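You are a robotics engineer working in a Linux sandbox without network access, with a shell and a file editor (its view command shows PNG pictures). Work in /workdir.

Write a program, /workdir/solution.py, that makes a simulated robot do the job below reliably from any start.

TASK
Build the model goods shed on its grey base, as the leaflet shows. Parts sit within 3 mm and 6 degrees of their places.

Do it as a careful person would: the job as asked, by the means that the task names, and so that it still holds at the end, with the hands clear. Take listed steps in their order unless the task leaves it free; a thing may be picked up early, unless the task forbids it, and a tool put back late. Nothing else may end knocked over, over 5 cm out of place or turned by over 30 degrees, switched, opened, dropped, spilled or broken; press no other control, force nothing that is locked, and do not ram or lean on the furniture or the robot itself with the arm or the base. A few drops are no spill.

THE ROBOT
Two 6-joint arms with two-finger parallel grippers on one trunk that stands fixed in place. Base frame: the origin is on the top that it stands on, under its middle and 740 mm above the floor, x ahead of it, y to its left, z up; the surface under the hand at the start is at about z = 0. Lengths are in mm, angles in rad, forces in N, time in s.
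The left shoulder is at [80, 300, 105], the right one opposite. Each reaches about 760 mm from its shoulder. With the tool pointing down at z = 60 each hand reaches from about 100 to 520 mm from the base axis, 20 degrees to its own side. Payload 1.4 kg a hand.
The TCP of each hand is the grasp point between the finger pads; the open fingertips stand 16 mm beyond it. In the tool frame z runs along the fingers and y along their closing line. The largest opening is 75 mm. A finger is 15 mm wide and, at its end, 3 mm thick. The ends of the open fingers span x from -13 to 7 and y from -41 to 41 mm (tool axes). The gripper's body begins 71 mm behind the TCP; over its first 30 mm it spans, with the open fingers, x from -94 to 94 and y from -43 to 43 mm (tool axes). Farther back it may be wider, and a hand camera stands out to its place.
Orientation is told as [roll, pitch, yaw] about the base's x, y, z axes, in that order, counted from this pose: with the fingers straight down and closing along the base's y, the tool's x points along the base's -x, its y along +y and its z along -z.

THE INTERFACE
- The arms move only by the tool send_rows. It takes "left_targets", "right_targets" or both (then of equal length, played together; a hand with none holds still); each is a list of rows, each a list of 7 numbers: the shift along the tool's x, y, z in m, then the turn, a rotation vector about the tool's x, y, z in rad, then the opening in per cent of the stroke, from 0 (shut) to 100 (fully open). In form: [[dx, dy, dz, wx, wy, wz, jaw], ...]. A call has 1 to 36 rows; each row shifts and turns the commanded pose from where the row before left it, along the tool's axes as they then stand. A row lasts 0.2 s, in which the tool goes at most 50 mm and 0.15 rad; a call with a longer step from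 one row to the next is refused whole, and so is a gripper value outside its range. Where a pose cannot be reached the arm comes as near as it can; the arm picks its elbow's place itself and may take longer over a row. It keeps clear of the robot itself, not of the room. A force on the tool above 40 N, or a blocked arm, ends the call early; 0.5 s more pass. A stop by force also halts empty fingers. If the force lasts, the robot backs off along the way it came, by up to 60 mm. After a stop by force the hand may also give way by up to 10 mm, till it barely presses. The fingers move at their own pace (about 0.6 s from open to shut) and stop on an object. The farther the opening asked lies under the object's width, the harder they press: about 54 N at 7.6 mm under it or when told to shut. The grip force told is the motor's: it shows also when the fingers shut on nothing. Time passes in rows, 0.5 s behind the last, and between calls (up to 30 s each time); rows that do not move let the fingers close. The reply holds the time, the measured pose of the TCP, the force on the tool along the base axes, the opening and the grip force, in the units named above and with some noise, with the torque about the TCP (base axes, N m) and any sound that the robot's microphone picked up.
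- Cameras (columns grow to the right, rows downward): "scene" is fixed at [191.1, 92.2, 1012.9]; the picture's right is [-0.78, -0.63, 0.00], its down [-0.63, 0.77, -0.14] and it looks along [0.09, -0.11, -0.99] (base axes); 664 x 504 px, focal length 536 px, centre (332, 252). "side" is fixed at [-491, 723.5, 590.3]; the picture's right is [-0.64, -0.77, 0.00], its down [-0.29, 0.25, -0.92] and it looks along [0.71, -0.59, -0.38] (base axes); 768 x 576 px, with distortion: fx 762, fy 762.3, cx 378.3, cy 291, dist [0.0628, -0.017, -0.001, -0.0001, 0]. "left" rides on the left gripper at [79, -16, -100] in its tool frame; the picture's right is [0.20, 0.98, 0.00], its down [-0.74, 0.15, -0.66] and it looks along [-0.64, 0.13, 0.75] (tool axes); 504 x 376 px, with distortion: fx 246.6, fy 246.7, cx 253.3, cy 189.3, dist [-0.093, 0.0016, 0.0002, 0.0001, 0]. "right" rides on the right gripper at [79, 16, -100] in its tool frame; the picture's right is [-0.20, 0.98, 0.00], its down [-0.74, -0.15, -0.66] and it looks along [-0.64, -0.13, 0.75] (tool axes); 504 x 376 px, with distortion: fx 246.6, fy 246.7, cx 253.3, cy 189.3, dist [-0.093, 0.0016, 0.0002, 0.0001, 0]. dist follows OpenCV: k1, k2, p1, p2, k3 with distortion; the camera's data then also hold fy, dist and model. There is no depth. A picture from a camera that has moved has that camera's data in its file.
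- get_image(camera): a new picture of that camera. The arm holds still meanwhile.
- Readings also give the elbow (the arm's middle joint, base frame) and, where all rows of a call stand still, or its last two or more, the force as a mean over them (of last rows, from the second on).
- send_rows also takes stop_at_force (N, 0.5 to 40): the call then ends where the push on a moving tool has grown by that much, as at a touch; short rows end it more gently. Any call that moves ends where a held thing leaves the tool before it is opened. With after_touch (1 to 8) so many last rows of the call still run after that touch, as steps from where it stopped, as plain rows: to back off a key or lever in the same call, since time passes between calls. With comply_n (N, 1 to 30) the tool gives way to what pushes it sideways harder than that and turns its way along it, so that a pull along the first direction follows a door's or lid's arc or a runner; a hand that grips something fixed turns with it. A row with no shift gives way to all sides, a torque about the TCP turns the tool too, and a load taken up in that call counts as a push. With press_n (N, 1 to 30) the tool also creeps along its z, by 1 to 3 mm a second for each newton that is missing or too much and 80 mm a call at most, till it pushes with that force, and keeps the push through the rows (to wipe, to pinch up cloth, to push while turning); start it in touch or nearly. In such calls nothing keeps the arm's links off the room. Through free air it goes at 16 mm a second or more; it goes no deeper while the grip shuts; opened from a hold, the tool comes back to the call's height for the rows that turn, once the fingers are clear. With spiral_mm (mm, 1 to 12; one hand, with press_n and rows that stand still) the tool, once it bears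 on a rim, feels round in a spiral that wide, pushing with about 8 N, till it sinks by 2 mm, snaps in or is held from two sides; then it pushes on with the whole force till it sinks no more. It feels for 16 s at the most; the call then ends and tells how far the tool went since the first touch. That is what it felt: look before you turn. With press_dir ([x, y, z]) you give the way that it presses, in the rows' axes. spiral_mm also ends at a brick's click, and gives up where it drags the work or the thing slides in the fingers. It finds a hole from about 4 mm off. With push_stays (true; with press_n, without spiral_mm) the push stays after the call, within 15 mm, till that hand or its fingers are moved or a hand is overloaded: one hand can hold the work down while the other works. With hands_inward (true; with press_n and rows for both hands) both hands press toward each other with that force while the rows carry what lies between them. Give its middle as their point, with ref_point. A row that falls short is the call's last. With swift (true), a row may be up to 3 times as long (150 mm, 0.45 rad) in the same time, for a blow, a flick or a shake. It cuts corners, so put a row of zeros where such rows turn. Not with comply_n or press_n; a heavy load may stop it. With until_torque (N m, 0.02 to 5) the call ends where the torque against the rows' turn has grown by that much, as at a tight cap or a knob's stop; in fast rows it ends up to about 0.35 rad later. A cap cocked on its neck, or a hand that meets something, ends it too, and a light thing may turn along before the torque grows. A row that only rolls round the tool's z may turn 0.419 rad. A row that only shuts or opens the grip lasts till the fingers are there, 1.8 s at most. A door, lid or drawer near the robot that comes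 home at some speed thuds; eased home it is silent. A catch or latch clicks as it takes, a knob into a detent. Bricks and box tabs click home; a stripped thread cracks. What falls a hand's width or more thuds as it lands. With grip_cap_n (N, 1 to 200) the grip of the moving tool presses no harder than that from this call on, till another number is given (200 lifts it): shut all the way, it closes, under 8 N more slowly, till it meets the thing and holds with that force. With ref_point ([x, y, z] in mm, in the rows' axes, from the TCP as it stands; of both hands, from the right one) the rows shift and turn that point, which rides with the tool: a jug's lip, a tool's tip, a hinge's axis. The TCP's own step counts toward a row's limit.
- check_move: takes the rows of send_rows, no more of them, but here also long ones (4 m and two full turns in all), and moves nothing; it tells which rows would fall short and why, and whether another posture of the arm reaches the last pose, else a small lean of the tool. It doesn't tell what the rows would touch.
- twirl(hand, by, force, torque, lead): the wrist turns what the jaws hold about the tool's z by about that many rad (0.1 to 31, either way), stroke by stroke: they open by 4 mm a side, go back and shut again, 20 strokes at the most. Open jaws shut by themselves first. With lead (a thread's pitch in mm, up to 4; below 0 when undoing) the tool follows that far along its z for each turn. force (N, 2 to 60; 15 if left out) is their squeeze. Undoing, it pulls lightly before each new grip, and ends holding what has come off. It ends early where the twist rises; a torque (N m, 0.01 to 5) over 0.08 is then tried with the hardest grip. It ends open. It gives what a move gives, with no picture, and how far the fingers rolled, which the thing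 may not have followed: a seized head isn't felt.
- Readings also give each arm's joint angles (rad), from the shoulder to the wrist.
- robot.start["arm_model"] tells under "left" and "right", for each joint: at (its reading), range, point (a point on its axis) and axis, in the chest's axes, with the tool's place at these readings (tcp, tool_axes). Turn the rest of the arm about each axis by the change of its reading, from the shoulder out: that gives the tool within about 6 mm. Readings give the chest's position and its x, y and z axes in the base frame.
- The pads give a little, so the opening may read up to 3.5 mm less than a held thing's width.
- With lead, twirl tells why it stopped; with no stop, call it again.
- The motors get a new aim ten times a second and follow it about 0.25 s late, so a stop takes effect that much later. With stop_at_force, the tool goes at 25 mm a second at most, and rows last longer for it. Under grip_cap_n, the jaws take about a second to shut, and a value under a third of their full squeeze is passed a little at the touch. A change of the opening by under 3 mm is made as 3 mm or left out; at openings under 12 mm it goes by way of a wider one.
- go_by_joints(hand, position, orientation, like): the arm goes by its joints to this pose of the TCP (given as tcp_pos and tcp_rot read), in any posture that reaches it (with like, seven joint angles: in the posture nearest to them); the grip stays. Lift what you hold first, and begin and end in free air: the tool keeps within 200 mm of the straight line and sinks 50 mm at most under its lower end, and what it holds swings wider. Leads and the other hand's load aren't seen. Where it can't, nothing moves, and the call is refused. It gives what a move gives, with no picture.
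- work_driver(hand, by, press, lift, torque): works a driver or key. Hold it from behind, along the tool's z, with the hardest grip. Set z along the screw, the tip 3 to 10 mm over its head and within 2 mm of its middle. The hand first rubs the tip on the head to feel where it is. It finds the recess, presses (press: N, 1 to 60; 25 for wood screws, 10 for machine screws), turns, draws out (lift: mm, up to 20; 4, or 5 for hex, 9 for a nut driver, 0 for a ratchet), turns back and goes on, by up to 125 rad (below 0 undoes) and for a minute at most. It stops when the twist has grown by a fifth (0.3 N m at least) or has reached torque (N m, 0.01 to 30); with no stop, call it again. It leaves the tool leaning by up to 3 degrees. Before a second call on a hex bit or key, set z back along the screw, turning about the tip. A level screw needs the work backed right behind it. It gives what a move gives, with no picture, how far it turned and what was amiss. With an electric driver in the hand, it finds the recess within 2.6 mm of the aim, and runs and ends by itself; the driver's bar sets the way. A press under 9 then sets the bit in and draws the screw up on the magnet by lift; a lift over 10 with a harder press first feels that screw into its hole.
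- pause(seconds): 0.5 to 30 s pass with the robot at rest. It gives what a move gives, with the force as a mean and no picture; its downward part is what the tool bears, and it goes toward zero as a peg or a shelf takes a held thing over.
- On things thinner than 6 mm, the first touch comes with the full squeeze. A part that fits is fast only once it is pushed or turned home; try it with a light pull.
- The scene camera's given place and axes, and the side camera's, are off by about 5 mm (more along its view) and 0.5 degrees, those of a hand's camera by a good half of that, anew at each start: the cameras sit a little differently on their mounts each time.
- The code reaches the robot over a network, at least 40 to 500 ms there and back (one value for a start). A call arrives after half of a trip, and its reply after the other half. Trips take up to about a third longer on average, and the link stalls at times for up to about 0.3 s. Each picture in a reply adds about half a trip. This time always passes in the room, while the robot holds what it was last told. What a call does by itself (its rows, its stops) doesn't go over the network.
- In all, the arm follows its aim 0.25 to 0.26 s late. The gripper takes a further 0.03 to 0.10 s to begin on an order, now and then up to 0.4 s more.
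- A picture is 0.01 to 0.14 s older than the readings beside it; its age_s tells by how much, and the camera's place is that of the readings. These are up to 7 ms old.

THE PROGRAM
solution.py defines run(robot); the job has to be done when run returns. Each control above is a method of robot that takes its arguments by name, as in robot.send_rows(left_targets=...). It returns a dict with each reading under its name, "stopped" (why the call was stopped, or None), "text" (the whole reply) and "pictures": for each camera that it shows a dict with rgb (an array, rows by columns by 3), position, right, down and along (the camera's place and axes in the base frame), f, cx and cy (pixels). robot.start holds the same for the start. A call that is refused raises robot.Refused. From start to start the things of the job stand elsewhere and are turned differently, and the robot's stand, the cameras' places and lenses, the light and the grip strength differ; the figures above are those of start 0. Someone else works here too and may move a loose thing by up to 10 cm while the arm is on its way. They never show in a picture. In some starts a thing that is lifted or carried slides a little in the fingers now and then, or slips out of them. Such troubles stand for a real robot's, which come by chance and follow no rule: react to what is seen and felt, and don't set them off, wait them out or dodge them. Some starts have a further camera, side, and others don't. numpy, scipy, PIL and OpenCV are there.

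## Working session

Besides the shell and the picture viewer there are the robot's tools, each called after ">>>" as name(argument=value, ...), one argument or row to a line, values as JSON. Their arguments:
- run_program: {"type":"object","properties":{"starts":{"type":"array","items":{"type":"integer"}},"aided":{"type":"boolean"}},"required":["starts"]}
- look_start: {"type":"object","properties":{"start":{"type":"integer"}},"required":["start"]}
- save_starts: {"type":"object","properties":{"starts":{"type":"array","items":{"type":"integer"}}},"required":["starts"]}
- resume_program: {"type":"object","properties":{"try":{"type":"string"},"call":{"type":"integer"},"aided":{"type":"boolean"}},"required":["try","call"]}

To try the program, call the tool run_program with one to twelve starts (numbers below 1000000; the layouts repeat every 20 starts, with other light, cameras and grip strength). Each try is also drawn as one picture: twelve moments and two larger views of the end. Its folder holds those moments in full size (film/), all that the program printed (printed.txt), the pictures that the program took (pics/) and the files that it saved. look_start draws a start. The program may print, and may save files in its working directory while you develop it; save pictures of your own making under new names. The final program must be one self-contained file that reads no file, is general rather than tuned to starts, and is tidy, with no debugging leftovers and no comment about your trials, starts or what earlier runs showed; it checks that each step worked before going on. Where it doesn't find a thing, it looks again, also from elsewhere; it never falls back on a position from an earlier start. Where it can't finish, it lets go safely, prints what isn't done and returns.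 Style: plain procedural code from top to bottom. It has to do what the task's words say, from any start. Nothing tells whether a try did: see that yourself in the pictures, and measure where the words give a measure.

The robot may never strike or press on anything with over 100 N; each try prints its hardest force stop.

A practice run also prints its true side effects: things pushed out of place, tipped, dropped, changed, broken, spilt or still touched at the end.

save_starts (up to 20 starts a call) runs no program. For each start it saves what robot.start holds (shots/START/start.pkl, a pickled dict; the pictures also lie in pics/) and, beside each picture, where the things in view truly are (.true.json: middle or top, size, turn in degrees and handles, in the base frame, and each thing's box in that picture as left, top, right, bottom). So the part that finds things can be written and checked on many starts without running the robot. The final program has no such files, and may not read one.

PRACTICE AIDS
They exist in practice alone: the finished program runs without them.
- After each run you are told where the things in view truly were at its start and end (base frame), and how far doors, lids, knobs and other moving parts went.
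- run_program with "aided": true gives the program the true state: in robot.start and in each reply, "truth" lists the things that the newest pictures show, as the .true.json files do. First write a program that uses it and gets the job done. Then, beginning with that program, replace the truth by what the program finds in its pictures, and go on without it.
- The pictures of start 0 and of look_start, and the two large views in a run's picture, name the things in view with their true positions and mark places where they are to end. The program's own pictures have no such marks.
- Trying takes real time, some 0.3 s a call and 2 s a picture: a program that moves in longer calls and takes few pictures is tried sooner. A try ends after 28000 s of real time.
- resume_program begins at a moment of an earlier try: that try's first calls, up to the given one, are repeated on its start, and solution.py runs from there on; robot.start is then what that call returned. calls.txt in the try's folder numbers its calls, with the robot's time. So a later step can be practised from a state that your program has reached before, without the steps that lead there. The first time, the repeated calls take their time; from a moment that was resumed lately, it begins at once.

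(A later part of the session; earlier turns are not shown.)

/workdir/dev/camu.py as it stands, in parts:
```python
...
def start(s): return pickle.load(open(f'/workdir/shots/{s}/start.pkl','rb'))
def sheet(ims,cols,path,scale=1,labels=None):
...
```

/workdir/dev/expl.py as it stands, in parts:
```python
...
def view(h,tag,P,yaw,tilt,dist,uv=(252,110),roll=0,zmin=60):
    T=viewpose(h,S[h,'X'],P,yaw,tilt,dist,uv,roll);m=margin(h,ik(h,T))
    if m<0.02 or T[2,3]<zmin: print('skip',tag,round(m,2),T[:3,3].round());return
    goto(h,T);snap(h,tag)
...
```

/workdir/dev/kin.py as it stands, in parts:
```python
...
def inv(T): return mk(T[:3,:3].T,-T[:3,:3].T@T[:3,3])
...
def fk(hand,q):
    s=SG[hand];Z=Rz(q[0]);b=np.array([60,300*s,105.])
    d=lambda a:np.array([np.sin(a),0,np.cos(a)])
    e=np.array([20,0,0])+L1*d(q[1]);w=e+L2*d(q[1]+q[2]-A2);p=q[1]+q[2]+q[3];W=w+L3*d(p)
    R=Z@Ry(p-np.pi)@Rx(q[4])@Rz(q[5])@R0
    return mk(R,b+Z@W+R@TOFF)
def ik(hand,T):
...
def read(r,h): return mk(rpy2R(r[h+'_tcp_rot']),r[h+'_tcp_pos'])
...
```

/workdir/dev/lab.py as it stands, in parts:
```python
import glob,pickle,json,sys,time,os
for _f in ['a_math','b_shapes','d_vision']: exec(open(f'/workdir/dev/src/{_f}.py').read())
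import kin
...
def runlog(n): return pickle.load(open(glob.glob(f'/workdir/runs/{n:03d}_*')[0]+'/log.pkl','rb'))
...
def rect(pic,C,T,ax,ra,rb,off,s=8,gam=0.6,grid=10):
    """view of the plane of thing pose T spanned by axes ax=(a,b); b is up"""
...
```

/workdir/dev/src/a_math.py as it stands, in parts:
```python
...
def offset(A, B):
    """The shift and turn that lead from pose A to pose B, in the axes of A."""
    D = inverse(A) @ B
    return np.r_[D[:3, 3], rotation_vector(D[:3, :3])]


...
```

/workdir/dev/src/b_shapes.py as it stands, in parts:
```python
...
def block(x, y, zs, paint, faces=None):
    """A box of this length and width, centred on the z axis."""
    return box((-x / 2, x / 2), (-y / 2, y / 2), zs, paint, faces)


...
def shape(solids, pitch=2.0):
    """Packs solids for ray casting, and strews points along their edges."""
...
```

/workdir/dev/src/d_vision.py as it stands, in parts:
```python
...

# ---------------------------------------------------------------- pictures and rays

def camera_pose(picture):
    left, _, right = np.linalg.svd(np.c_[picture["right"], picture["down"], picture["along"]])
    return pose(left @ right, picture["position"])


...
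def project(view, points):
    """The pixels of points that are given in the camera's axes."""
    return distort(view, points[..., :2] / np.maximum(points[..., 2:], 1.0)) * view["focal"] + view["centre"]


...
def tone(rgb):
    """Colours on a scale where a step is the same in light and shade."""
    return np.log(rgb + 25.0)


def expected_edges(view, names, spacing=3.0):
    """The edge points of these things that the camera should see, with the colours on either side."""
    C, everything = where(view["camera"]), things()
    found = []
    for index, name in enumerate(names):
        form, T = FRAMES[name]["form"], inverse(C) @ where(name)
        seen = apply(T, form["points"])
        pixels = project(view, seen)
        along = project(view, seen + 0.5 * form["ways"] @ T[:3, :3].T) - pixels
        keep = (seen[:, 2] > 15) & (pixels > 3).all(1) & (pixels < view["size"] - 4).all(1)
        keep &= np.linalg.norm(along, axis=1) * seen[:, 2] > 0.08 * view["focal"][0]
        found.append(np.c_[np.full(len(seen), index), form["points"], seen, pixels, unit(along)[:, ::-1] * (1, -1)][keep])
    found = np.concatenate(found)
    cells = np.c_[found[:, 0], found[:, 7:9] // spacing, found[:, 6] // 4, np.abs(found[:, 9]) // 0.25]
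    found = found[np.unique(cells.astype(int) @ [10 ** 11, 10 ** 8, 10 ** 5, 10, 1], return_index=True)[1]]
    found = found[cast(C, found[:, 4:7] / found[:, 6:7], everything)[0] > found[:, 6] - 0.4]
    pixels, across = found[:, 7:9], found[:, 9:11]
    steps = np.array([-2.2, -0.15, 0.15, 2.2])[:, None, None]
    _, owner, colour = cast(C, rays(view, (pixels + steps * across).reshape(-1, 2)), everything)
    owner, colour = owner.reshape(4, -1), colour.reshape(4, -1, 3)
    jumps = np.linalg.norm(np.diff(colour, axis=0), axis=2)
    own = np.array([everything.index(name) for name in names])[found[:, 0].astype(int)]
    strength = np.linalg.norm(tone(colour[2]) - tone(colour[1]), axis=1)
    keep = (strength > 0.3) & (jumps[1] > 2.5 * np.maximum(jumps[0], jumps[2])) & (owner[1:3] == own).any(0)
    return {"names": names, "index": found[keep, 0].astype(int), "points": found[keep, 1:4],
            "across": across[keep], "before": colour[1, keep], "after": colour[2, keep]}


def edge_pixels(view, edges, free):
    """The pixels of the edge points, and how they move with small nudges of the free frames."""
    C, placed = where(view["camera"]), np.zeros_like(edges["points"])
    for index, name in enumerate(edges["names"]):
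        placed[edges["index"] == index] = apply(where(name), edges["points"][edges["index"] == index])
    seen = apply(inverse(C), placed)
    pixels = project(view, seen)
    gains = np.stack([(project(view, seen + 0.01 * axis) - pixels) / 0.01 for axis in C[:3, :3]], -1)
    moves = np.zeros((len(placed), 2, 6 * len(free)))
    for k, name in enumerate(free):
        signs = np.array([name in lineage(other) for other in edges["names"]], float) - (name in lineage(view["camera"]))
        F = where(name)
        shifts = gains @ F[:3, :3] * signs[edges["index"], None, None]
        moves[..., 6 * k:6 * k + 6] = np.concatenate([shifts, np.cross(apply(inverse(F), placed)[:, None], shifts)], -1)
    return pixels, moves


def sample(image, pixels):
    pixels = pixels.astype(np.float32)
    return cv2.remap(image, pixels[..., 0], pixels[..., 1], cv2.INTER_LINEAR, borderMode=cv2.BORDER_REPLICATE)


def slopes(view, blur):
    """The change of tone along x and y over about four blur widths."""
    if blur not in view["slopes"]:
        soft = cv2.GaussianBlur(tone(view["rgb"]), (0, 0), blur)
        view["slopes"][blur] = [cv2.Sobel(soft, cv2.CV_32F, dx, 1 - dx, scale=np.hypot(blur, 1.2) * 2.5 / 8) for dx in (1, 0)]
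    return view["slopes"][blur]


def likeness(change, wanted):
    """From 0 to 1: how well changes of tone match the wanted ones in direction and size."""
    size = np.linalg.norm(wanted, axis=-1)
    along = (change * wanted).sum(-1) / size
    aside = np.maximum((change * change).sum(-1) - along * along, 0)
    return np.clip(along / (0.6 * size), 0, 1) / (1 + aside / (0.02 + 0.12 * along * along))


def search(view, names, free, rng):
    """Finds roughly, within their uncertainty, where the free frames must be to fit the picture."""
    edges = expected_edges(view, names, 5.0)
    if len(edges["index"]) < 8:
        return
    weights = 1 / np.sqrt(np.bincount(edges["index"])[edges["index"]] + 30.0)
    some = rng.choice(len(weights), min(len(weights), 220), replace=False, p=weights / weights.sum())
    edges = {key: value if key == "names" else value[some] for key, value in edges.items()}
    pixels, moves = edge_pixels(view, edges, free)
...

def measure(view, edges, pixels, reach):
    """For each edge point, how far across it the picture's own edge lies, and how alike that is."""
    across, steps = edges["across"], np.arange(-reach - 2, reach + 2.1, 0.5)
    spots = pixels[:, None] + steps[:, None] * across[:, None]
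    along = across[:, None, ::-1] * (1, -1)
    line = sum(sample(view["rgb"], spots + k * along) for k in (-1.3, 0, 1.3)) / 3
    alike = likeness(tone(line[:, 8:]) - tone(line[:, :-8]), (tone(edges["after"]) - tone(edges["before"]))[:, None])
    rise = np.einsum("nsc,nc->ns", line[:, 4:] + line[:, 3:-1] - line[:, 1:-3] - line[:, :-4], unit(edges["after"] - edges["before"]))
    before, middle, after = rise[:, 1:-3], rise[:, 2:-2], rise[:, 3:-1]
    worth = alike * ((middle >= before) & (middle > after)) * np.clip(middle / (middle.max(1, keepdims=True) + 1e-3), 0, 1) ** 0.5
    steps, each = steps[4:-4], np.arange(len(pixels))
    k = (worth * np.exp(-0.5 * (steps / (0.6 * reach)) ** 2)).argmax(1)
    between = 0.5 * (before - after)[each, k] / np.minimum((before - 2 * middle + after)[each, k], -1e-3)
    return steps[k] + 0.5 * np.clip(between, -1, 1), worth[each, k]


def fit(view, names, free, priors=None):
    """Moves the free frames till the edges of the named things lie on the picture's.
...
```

```bash
cd /workdir/dev; cat > t4.py <<'E'
from lab import *
np.set_printoptions(precision=1,suppress=True,linewidth=200)
reg,PO=pickle.load(open('reg.pkl','rb'))
ims=[]
for key in ((4,'left'),(5,'left'),(6,'left'),(4,'right'),(5,'right'),(6,'right')):
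    for r in reg:
        if (r['run'],r['l']['hand'])==key:
            h=key[1];qr=kin.ik(h,r['T0']);o=offset(r['T0'],r['T']);R=r['T0'][:3,:3]
            print(key[0],h[0],(qr*100).round().astype(int),r['T0'][:3,3].round(),'base',R@o[:3],R@o[3:]/DEG,'tool',o[:3],o[3:]/DEG)
E
python t4.py
```

```text
4 l [-82  64 103 146   1   4] [324.  19. 112.] base [ -6.2 -12.3  -1.9] [-4.2 -2.4 -0.8] tool [ -4.1 -13.1   1.8] [ 1.4 -4.6  0.7]
4 l [-75  57 114 142   1  73] [322.  20. 113.] base [ -6.6 -12.   -0.1] [-4.  -2.7 -1. ] tool [  6.4 -12.1  -0.1] [ 4.  -2.8  1. ]
4 l [-61 -24 204 134   1 -96] [232. 227. 122.] base [ -5.2 -12.6  -0.3] [-4.1 -3.1 -0.7] tool [-12.6  -5.2   0.1] [-3.1 -4.1  0.7]
4 l [ -64  -32  211  136    1 -144] [233. 227. 120.] base [ -6.1 -12.9   0.9] [-4.2 -2.9 -0.5] tool [-14.2   0.9  -1. ] [-4.5 -2.2  0.5]
4 l [ 12 -37 210 126  -1 -14] [229. 325. 128.] base [0.1 0.9 2.4] [-0.6 -5.3 -1.1] tool [-0.5  1.  -2.4] [ 0.7 -5.3  0.9]
4 l [-11 -21 195 139  -1 -92] [254. 312. 140.] base [-0.5 -3.8  0.1] [-2.4 -4.8 -0.6] tool [-3.  -2.3 -0. ] [-2.9 -4.5  0.6]
4 l [ 34 -33 206 143   0 156] [247. 318. 136.] base [-1.1  4.4  4.4] [ 0.3 -5.1 -0.9] tool [-4.4 -0.3 -4.4] [5.  1.3 0.9]
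4 l [ -10    0  175  137   -1 -180] [348. 312. 141.] base [-1.2 -3.5  3.5] [-2.3 -4.9 -0.5] tool [-3.8  0.1 -3.5] [-5.4 -0.6  0.6]
4 l [  5  28 151 134  -1  -7] [363. 317. 123.] base [-0.  -0.8  0.1] [-1.3 -5.1 -0.9] tool [-0.  -0.8 -0.1] [ 1.2 -5.2  1. ]
5 l [ 72 -80 248 128 -64  35] [189. 266. 119.] base [-1.5 10.7  4.3] [ 3.5 -5.9 -0.3] tool [-8.1  2.8 -7.9] [ 3.1 -4.6  4.1]
5 l [-121  -78  250   91   37  -64] [196. 179. 105.] base [-16.1 -15.2   5.4] [-4.6 -1.1 -0.5] tool [-19.4  -9.1  -8. ] [-2.  -4.  -1.5]
6 l [-47   7 174 135  -1 168] [299. 128. 129.] base [-4.8 -9.   4.3] [-3.2 -3.7 -0.9] tool [10.2  1.4 -4.2] [4.6 1.6 1. ]
4 r [ 48  -4 190 129   1 -48] [ 246. -179.  116.] base [ 0.3 -1.2 -1.1] [-0.1  0.2  1.3] tool [-0.3 -1.2  1.1] [ 0.1  0.2 -1.3]
4 r [ 80  -6 192 129   1  76] [ 236. -162.  115.] base [ 0.5 -0.1 -0.9] [-0.1  0.4  1.2] tool [ 0.1 -0.5  0.9] [-0.4  0.1 -1.2]
4 r [ 27  21 147 129  29 104] [ 388. -196.  150.] base [-1.   0.6 -0.6] [-0.2 -0.1  1.4] tool [-0.1  1.1  0.6] [-0.3  0.2 -1.4]
5 r [ 64  41 161 106  20 -85] [306. -35.  62.] base [ 1.  -2.1 -0.9] [-0.7 -0.1  1.1] tool [-1.5 -1.9  0.4] [ 0.8 -0.1 -1. ]
5 r [107  29 172  84   9  44] [245.  25.  65.] base [ 1.6 -1.7 -1.9] [-0.4 -0.3  1.1] tool [ 2.1 -1.7  1.4] [-0.   0.4 -1.1]
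5 r [ 67  56 146  59 -17 -28] [455.  -5.  50.] base [-0.6 -1.  -3. ] [-1.   0.2  1.2] tool [ 2.4 -0.7  2. ] [ 0.1  0.6 -1.4]
5 r [109 -58 256  39 -11  28] [207. -83.  84.] base [ 0.9 -2.3 -1.8] [-1.  -0.9  0.8] tool [ 2.8 -1.1  0.3] [ 0.2  0.4 -1.5]
5 r [ 81 -23 224  77  40  77] [214. -84.  77.] base [ 0.3 -0.6 -1. ] [-0.2 -0.7  1.1] tool [ 1.  -0.3  0.5] [-0.   0.3 -1.3]
5 r [141   3 217 101 -21 117] [170. -87.  46.] base [ 1.2 -0.5 -1.8] [-0.5  0.2  1.1] tool [ 0.8 -0.2  2. ] [-0.3  0.1 -1.2]
5 r [ 74  37 154 125 -24 146] [ 378. -121.  100.] base [-0.3 -0.1 -0. ] [-0.1  0.1  0.9] tool [-0.1  0.3 -0. ] [ 0.1 -0.  -0.9]
5 r [  6  16 189  86  88 129] [ 399. -180.   96.] base [ 0.9  0.2 -0.9] [-0.  -0.7  0.8] tool [ 0.6 -0.8  0.8] [-0.2 -0.1 -1. ]
5 r [ 44   0 200  54 -29 -44] [ 406. -170.  100.] base [-1.3  0.9 -0.6] [-1.9  1.2 -0.3] tool [ 1.5  0.8 -0.4] [ 1.8  1.1 -0.9]
5 r [ 61  60 132  71  39  55] [449.  22.  72.] base [ 1.1 -2.4 -2.9] [-0.5 -0.4  0.7] tool [ 3.3 -1.8  1.1] [ 0.   0.4 -0.9]
5 r [ 54  82  87 116  -4 -49] [478. -32.  72.] base [-1.3 -0.3 -2.8] [-0.7  0.2  1.3] tool [ 2.  -0.5  2.3] [ 0.4  0.4 -1.4]
6 r [ 76 -14 199 103 -24 -72] [ 261. -126.  115.] base [-2.3 -1.5  0.5] [-0.9  0.2  1.1] tool [ 1.9 -1.5 -1.3] [ 0.5  0.2 -1.4]
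6 r [ 76 -11 214  87 -24 -73] [ 260. -127.   71.] base [-2.3 -0.8 -0.1] [-1.   0.2  1.2] tool [ 2.2 -0.8 -0.7] [ 0.5  0.2 -1.4]
```

```bash
cd /workdir/dev; cat > t4.py <<'E'
from lab import *
np.set_printoptions(precision=2,suppress=True,linewidth=200)
out=pickle.load(open('/workdir/runs/007_start56/out.pkl','rb'))
for h in ('left','right'):
    E=[];TA=[]
    for x in out:
        if x[0]!=h: continue
        T=kin.fk(h,x[2]);J=np.array([offset(T,kin.fk(h,x[2]+1e-5*e))/1e-5 for e in np.eye(6)]);R=T[:3,:3]
        TA.append(J[:,:3]@R.T@np.array(x[3])/1000+J[:,3:]@R.T@np.array(x[4]));E.append(x[1]-x[2])
    E=np.array(E);TA=np.array(TA)
    for j in range(6):
        p=np.polyfit(E[:,j],TA[:,j],1);print(h,j,p,np.std(TA[:,j]-np.polyval(p,E[:,j])).round(3),np.ptp(TA[:,j])/2)
E
python t4.py; tail -5 ../runs/007_start56/calls.txt; python - <<'E'
import pickle
L=pickle.load(open('/workdir/runs/006_start36/log.pkl','rb'))
print(L[16]['read'])
E
```

```text
left 0 [-23.63  -0.02] 0.197 0.6530580593526025
left 1 [34.02  0.24] 0.191 0.9728962667742647
left 2 [-100.51   -0.23] 0.389 2.2328003092483937
left 3 [66.68  0.07] 0.374 1.5207329521685464
left 4 [-8.24 -0.01] 0.098 0.31883785254889524
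left 5 [-7.08  0.  ] 0.051 0.1713293337570036
right 0 [-29.96  -0.05] 0.14 0.4281825185139922
right 1 [25.61  0.14] 0.264 0.8774396808262753
right 2 [-97.28  -0.13] 0.367 2.011449941470866
right 3 [69.57  0.12] 0.397 1.365590259590855
right 4 [-7.63 -0.01] 0.069 0.21257971215534802
right 5 [-6.73  0.01] 0.038 0.12861747800138945
188 164.7 s send_rows
189 165.6 s send_rows
190 166.6 s send_rows
191 167.5 s send_rows
192 168.4 s send_rows
{'stopped': None, 'clock': 77.0, 'left_tcp_pos': [324.9, 397.6, 148.4], 'left_tcp_rot': [0.002, -0.15, 0.007], 'left_contact_force': [-2.7, -2.6, -1.8], 'left_mean force': [-3.04, -1.58, -1.94], 'left_torque': [0.06, 0.1, 0.03], 'left_opening': 75.0, 'left_grip_force': 0.1, 'left_joint angles': [-0.332, 0.068, 0.0, 1.648, 1.283, 1.525, -0.319], 'left_elbow': [96.1, 312.0, 368.1], 'right_tcp_pos': [257.5, -126.4, 134.2], 'right_tcp_rot': [-0.014, -0.339, 0.005], 'right_contact_force': [0.1, -2.5, -2.4], 'right_mean force': [0.67, -1.07, -2.22], 'right_torque': [0.05, 0.0, 0.08], 'right_opening': 15.7, 'right_grip_force': 17.6, 'right_joint angles': [0.763, -0.134, 0.0, 1.902, 1.133, 1.812, 0.731], 'right_elbow': [48.7, -309.9, 367.2], "right joints allow a turn about the tool's z of": [1.222, -2.967], 'chest position': [0.1, 0.2, 104.9], 'chest axes': [[1.0, 0.0, 0.0], [0.0, 1.0, 0.0], [0.0, 0.0, 1.0]], 'truth': [{'name': 'goods shed base', 'centre': [321.0, 19.0, 10.0], 'size': [204.0, 124.0, 20.0], 'yaw': 3.0, 'tilt': 0, 'foot_top_z': [0.0, 20.0]}, {'name': 'grooved timber post', 'centre': [210.0, -127.0, 41.0], 'size': [16.0, 16.0, 75.0], 'yaw': -90.0, 'tilt': 0, 'foot_top_z': [4.0, 79.0]}, {'name': 'grooved timber post', 'centre': [210.0, -175.0, 41.0], 'size': [16.0, 16.0, 75.0], 'yaw': -90.0, 'tilt': 0, 'foot_top_z': [4.0, 79.0]}, {'name':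 'grooved timber post', 'centre': [210.0, -223.0, 41.0], 'size': [16.0, 16.0, 75.0], 'yaw': -90.0, 'tilt': 0, 'foot_top_z': [4.0, 79.0]}, {'name': 'grooved timber post', 'centre': [258.0, -129.0, 105.0], 'size': [16.0, 16.0, 75.0], 'yaw': -89.0, 'tilt': 1, 'foot_top_z': [67.0, 142.0]}, {'name': 'grooved timber post', 'centre': [260.0, -175.0, 41.0], 'size': [16.0, 16.0, 75.0], 'yaw': -90.0, 'tilt': 0, 'foot_top_z': [4.0, 79.0]}, {'name': 'grooved timber post', 'centre': [260.0, -223.0, 41.0], 'size': [16.0, 16.0, 75.0], 'yaw': -90.0, 'tilt': 0, 'foot_top_z': [4.0, 79.0]}, {'name': 'door panel', 'centre': [211.0, 227.0, 35.0], 'size': [59.0, 11.0, 61.0], 'yaw': -90.0, 'tilt': 0, 'foot_top_z': [4.0, 65.0]}, {'name': 'window panel', 'centre': [257.0, 227.0, 35.0], 'size': [59.0, 9.0, 61.0], 'yaw': -90.0, 'tilt': 0, 'foot_top_z': [4.0, 65.0]}, {'name': 'window panel', 'centre': [303.0, 227.0, 35.0], 'size': [59.0, 9.0, 61.0], 'yaw': -90.0, 'tilt': 0, 'foot_top_z': [4.0, 65.0]}, {'name': 'plain brick panel', 'centre': [349.0, 227.0, 35.0], 'size': [59.0, 6.0, 61.0], 'yaw': -90.0, 'tilt': 0, 'foot_top_z': [4.0, 65.0]}, {'name': 'plastered partition', 'centre': [211.0, 317.0, 50.0], 'size': [71.0, 6.0, 92.0], 'yaw': -90.0, 'tilt': 0, 'foot_top_z': [4.0, 96.0]}, {'name': 'brick gable', 'centre': [280.0, 317.0, 50.0], 'size': [71.0, 6.0, 92.0], 'yaw': -90.0, 'tilt': 0, 'foot_top_z': [4.0, 96.0]}, {'name': 'brick gable', 'centre': [350.0, 317.0, 50.0], 'size': [71.0, 6.0, 92.0], 'yaw': -90.0, 'tilt': 0, 'foot_top_z': [4.0, 96.0]}, {'name': 'ridge beam', 'centre': [431.0, 215.0, 8.0], 'size': [152.0, 10.0, 15.0], 'yaw': -90.0, 'tilt': 0, 'foot_top_z': [0.0, 15.0]}, {'name': 'slate roof', 'centre': [397.0, -170.0, 26.0], 'size': [164.0, 112.0, 52.0], 'yaw': -103.0, 'tilt': 0, 'foot_top_z':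 [0.0, 52.0]}]}
```

```bash
cd /workdir/dev; mkdir -p old; cp src/*.py old/; sed -i "s#/workdir/dev/src/{_f}.py#/workdir/dev/old/{_f}.py#" lab.py
cat > src/a_math.py <<'E'
"""Builds the model goods shed as its leaflet shows. Lengths are in mm, angles in rad.

The fixed camera finds the parts. The hand cameras then fit solid models of the parts to the
edges in their pictures, which tells where the hand, the held part and its seat truly are.
"""
import itertools

import cv2
import numpy as np
from scipy.spatial import ConvexHull
from scipy.spatial.transform import Rotation

DEG = np.pi / 180
RANDOM = np.random.default_rng(1)


# ---------------------------------------------------------------- poses

def rotation(vector):
    return cv2.Rodrigues(np.asarray(vector, float))[0]


def rotation_vector(R):
    return Rotation.from_matrix(R).as_rotvec()


def pose(R, p=(0, 0, 0)):
    T = np.zeros(np.shape(R)[:-2] + (4, 4))
    T[..., :3, :3], T[..., :3, 3], T[..., 3, 3] = R, p, 1
    return T


def turn(axis, angles):
    """The poses that are turned by these angles about the axis "x", "y" or "z"."""
    i, j = {"x": (1, 2), "y": (2, 0), "z": (0, 1)}[axis]
    T = np.zeros(np.shape(angles) + (4, 4)) + np.eye(4)
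    T[..., i, i] = T[..., j, j] = np.cos(angles)
    T[..., j, i], T[..., i, j] = np.sin(angles), -np.sin(angles)
    return T


def at(x=0.0, y=0.0, z=0.0, yaw=0.0):
    T = turn("z", yaw)
    T[..., 0, 3], T[..., 1, 3], T[..., 2, 3] = x, y, z
    return T


def inverse(T):
    return np.linalg.inv(T)


def apply(T, points):
    return np.asarray(points, float) @ np.swapaxes(T[..., :3, :3], -1, -2) + T[..., None, :3, 3]


def nudge(six):
    """The pose of a shift and a turn."""
    return pose(rotation(six[3:]), six[:3])


def offset(A, B):
    """The shift and turn that lead from pose A to pose B, in the axes of A."""
    D = inverse(A) @ B
    return np.r_[D[:3, 3], rotation_vector(D[:3, :3])]


def yaw_of(T):
    return np.arctan2(T[1, 0] - T[0, 1], T[0, 0] + T[1, 1])


def lean_of(T):
    return np.arccos(np.clip(T[2, 2], -1, 1))


def spread(x, y, z, roll, pitch, yaw):
    """The covariance of a pose, from deviations in mm and degrees."""
    return np.diag(np.square([x, y, z, roll * DEG, pitch * DEG, yaw * DEG]))


def length(v):
    return np.linalg.norm(v, axis=-1)


def unit(v):
    return v / np.maximum(length(v), 1e-9)[..., None]
E
cat > src/d_map.py <<'E'


# ---------------------------------------------------------------- the map

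# Every thing, arm and camera is a frame with a pose in its parent. COV tells how sure all these
# poses are: each frame has six rows in it, and so has each set of an arm's joint errors.
FRAMES = {}
COV = np.zeros((300, 300))


def put(name, T, cov, parent=None, form=None):
    """Enters a frame anew, forgetting what was known of its pose."""
    frame = FRAMES.setdefault(name, {"rows": slice(6 * len(FRAMES), 6 * len(FRAMES) + 6), "form": form})
    rows = frame["rows"]
    frame.update(T=T, parent=parent, gain=np.eye(len(COV))[rows], errors=np.zeros(6), absent=False)
    COV[rows, :] = COV[:, rows] = 0
    COV[rows, rows] = cov


def loosen(name, cov):
    rows = FRAMES[name]["rows"]
    COV[rows, rows] += cov


def lineage(name):
    return [name] + lineage(FRAMES[name]["parent"]) if name else []


def where(name, seen_from=None):
    frame = FRAMES[name]
    T = where(frame["parent"]) @ frame["T"] if frame["parent"] else frame["T"]
    return inverse(where(seen_from)) @ T if seen_from else T


def things():
    return [name for name, frame in FRAMES.items() if frame["form"] and not frame["absent"]]


def rates(name, seen_from=None):
    """How the pose of a frame, as seen from another, changes with each row of the map."""
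    total = np.zeros((6, len(COV)))
    for other in set(lineage(name)) ^ set(lineage(seen_from)):
        X = where(name, other)
        back = X[:3, :3].T
        carried = np.block([[back, back @ np.cross(np.eye(3), X[:3, 3]).T], [np.zeros((3, 3)), back]])
        total += (1 if other in lineage(name) else -1) * carried @ FRAMES[other]["gain"]
    return total


def doubt(name, seen_from=None):
    """The deviations of the pose of a frame, as seen from another."""
    A = rates(name, seen_from)
    return np.sqrt(np.diag(A @ COV @ A.T))


def hang(name, parent):
    """From now on the frame moves with this parent."""
    A, rows = rates(name, parent), FRAMES[name]["rows"]
    COV[rows, :] = A @ COV
    COV[:, rows] = COV @ A.T
    FRAMES[name].update(T=where(name, parent), parent=parent)


def correct(step):
    """Nudges all frames and joint errors by their rows of this step."""
    for frame in FRAMES.values():
        frame["T"] = frame["T"] @ nudge(step[frame["rows"]])
        frame["errors"] = frame["errors"] + step[frame["rows"]]
    for hand in HANDS:
        place_arm(hand)


def learn(A, misses, cov):
    """Takes in that the quantities with the rates A are larger by these misses than mapped."""
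    gain = COV @ A.T @ np.linalg.inv(A @ COV @ A.T + cov)
    COV[:] -= gain @ A @ COV
    COV[:] = (COV + COV.T) / 2
    correct(gain @ misses)


def settle(name, T, deviations, seen_from=None):
    """Takes in that a frame has this pose, within these deviations in its own axes."""
    learn(rates(name, seen_from), offset(where(name, seen_from), T), spread(*deviations))


def remember():
    return COV.copy(), {name: dict(frame) for name, frame in FRAMES.items()}


def recall(memory):
    COV[:] = memory[0]
    for name, frame in memory[1].items():
        FRAMES[name].update(frame)
E
python - <<'E'
s=open('old/d_vision.py').read()
i=s.index('# ---------------------------------------------------------------- pictures and rays');j=s.index('def edge_pixels')
mid=s[i:j]
mid=mid.replace('np.linalg.norm(along, axis=1)','length(along)').replace('np.linalg.norm(np.diff(colour, axis=0), axis=2)','length(np.diff(colour, axis=0))').replace('np.linalg.norm(tone(colour[2]) - tone(colour[1]), axis=1)','length(tone(colour[2]) - tone(colour[1]))')
tail='''def edge_pixels(view, edges):
    """The pixels of the edge points, and how they move with small nudges of their things."""
    names, each = edges["names"], np.arange(len(edges["index"]))
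    T = np.array([where(name, view["camera"]) for name in names])[edges["index"]]
    seen = apply(T, edges["points"][:, None])[:, 0]
    pixels = project(view, seen)
    shifts = np.stack([(project(view, seen + 0.01 * T[:, :3, k]) - pixels) / 0.01 for k in range(3)], -1)
    moves = np.zeros((len(each), len(names), 2, 6))
    moves[each, edges["index"]] = np.concatenate([shifts, np.cross(edges["points"][:, None], shifts)], -1)
    return pixels, moves.transpose(0, 2, 1, 3).reshape(len(each), 2, 6 * len(names))


def freedom(view, names):
    """How far these things may be off in the picture, as a root of their covariance, and the
    step of the map that goes with each of its columns."""
    A = np.concatenate([rates(name, view["camera"]) for name in names])
    root = np.linalg.cholesky(A @ COV @ A.T + np.kron(np.eye(len(names)), MODEL_DOUBT))
    return A, root, COV @ np.linalg.solve(root, A).T


'''
i=s.index('def sample');j=s.index('def search');tail+=s[i:j].replace('np.linalg.norm(wanted, axis=-1)','length(wanted)')
tail+='''def search(view, names):
    """The step of the map, within its doubt, that brings these things roughly onto the picture."""
    edges = expected_edges(view, names, 5.0)
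    if len(edges["index"]) < 8:
        return np.zeros(len(COV))
    weights = 1 / np.sqrt(np.bincount(edges["index"])[edges["index"]] + 30.0)
    some = RANDOM.choice(len(weights), min(len(weights), 220), replace=False, p=weights / weights.sum())
    edges = {key: value if key == "names" else value[some] for key, value in edges.items()}
    pixels, moves = edge_pixels(view, edges)
    _, root, steps = freedom(view, names)
    moves = moves.reshape(-1, len(root)) @ root
    _, sizes, axes = np.linalg.svd(moves / np.sqrt(len(pixels)), full_matrices=False)
    axes, sizes = axes[sizes > 0.25], sizes[sizes > 0.25]
    if not (sizes > 0.8).any():
        return np.zeros(len(COV))
    moves, wanted = moves @ axes.T, (tone(edges["after"]) - tone(edges["before"])).astype(np.float32)
    across = edges["across"].astype(np.float32)
    tries = RANDOM.normal(size=(1200, len(sizes))) * np.where(np.arange(len(sizes)) < 3, 1.3, 0.6)
    tries[0] = 0
    for blur in (4.0, 4.0, 2.5, 2.5, 1.5, 1.5, 1.0):
        if blur > 1.5 and blur > 0.8 * sizes[0]:
            continue
        spots = pixels + (tries @ moves.T).reshape(len(tries), -1, 2)
        dx, dy = slopes(view, blur)
        change = sample(dx, spots) * across[:, :1] + sample(dy, spots) * across[:, 1:]
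        score = likeness(change, wanted).mean(1) - 0.004 * (tries ** 2).sum(1)
        best = tries[np.argsort(-score)[:12]]
        tries = np.repeat(best, 30, axis=0)
        tries += RANDOM.normal(size=tries.shape) * np.minimum(0.55 * blur / sizes, 0.6)
        tries[::30] = best
    return steps @ axes.T @ best[0]


'''
i=s.index('def measure');j=s.index('def fit');tail+=s[i:j]
tail+='''def fit(view, names):
    """Corrects the map till the edges of these things lie on the picture's.

    Returns, for each thing, how many edge points should show and which share of them does.
    """
    before, done = remember(), search(view, names)
    correct(done)
    for reach, softness in ((5.0, 1.5), (3.5, 0.8), (2.5, 0.5)):
        edges = expected_edges(view, names)
        if not len(edges["index"]):
            recall(before)
            return {name: (0, 0.0) for name in names}
        pixels, moves = edge_pixels(view, edges)
        misses, worth = measure(view, edges, pixels, reach)
        A, root, steps = freedom(view, names)
        moves = np.einsum("nc,nck->nk", edges["across"], moves)
        wanted, moves = misses + moves @ (A @ done), moves @ root
        for width in softness * np.array([3, 2, 1.4, 1, 1]):
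            weights = (worth / EDGE_DOUBT / (1 + (misses / width) ** 2)) ** 2
            known = np.eye(len(root)) + (moves.T * weights) @ moves
            best = np.linalg.solve(known, moves.T @ (weights * wanted))
            misses = wanted - moves @ best
        correct(steps @ best - done)
        done = steps @ best
    COV[:] -= steps @ (np.eye(len(root)) - np.linalg.inv(known)) @ steps.T
    counts = np.bincount(edges["index"], minlength=len(names))
    shown = np.bincount(edges["index"], (np.abs(misses) < 1.0) & (worth > 0.3), len(names))
    return dict(zip(names, zip(counts, shown / np.maximum(counts, 1))))
'''
mid=mid.replace('pictures and rays\n','''pictures and rays

EDGE_DOUBT = 0.9  # pixels
MODEL_DOUBT = spread(0.08, 0.08, 0.08, 0.05, 0.05, 0.05)

''')
open('src/e_vision.py','w').write('\n\n'+mid+tail)
E
rm src/d_vision.py; sed -n 1,30p src/e_vision.py
```

```text
# ---------------------------------------------------------------- pictures and rays

EDGE_DOUBT = 0.9  # pixels
MODEL_DOUBT = spread(0.08, 0.08, 0.08, 0.05, 0.05, 0.05)


def camera_pose(picture):
    left, _, right = np.linalg.svd(np.c_[picture["right"], picture["down"], picture["along"]])
    return pose(left @ right, picture["position"])


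def make_view(name, picture):
    rgb = picture["rgb"].astype(np.float32)
    return {"camera": name, "rgb": rgb, "size": np.array(rgb.shape[1::-1]), "slopes": {},
            "focal": np.array([picture["f"], picture.get("fy", picture["f"])]),
            "centre": np.array([picture["cx"], picture["cy"]]),
            "dist": np.array(picture.get("dist", np.zeros(5)), float)}


def distort(view, xy):
    k1, k2, p1, p2, k3 = view["dist"]
    x, y = xy[..., 0], xy[..., 1]
    r2 = np.minimum(x * x + y * y, 3.0)
    gain = 1 + r2 * (k1 + r2 * (k2 + r2 * k3))
    return np.stack([x * gain + 2 * p1 * x * y + p2 * (r2 + 2 * x * x),
                     y * gain + 2 * p2 * x * y + p1 * (r2 + 2 * y * y)], -1)
```

```bash
cd /workdir/dev; cat > t4.py <<'E'
from lab import *
L5=runlog(5);L6=runlog(6)
g=lambda l:(255*(l['pic']['rgb']/255)**0.5).astype(np.uint8)
ims=[g(L6[i]) for i in (0,3,6,12)]+[g(L5[i]) for i in (40,43)]
sheet(ims,3,'../v/a.png',1.2)
E
python t4.py; cat > t5.py <<'E'
from lab import *
import camu
ims=[]
for s in range(20):
    p=start(s)['pictures']['scene'];im=rect(p,camera_pose(p),at(yaw=np.pi/2),(0,1),(-950,650),(-750,250),0,s=0.3,gam=0.8,grid=1000)
    ims.append(im[::-1,::-1])
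sheet(ims,4,'../v/b.png',1)
E
python t5.py
```

```text
(no output)
```

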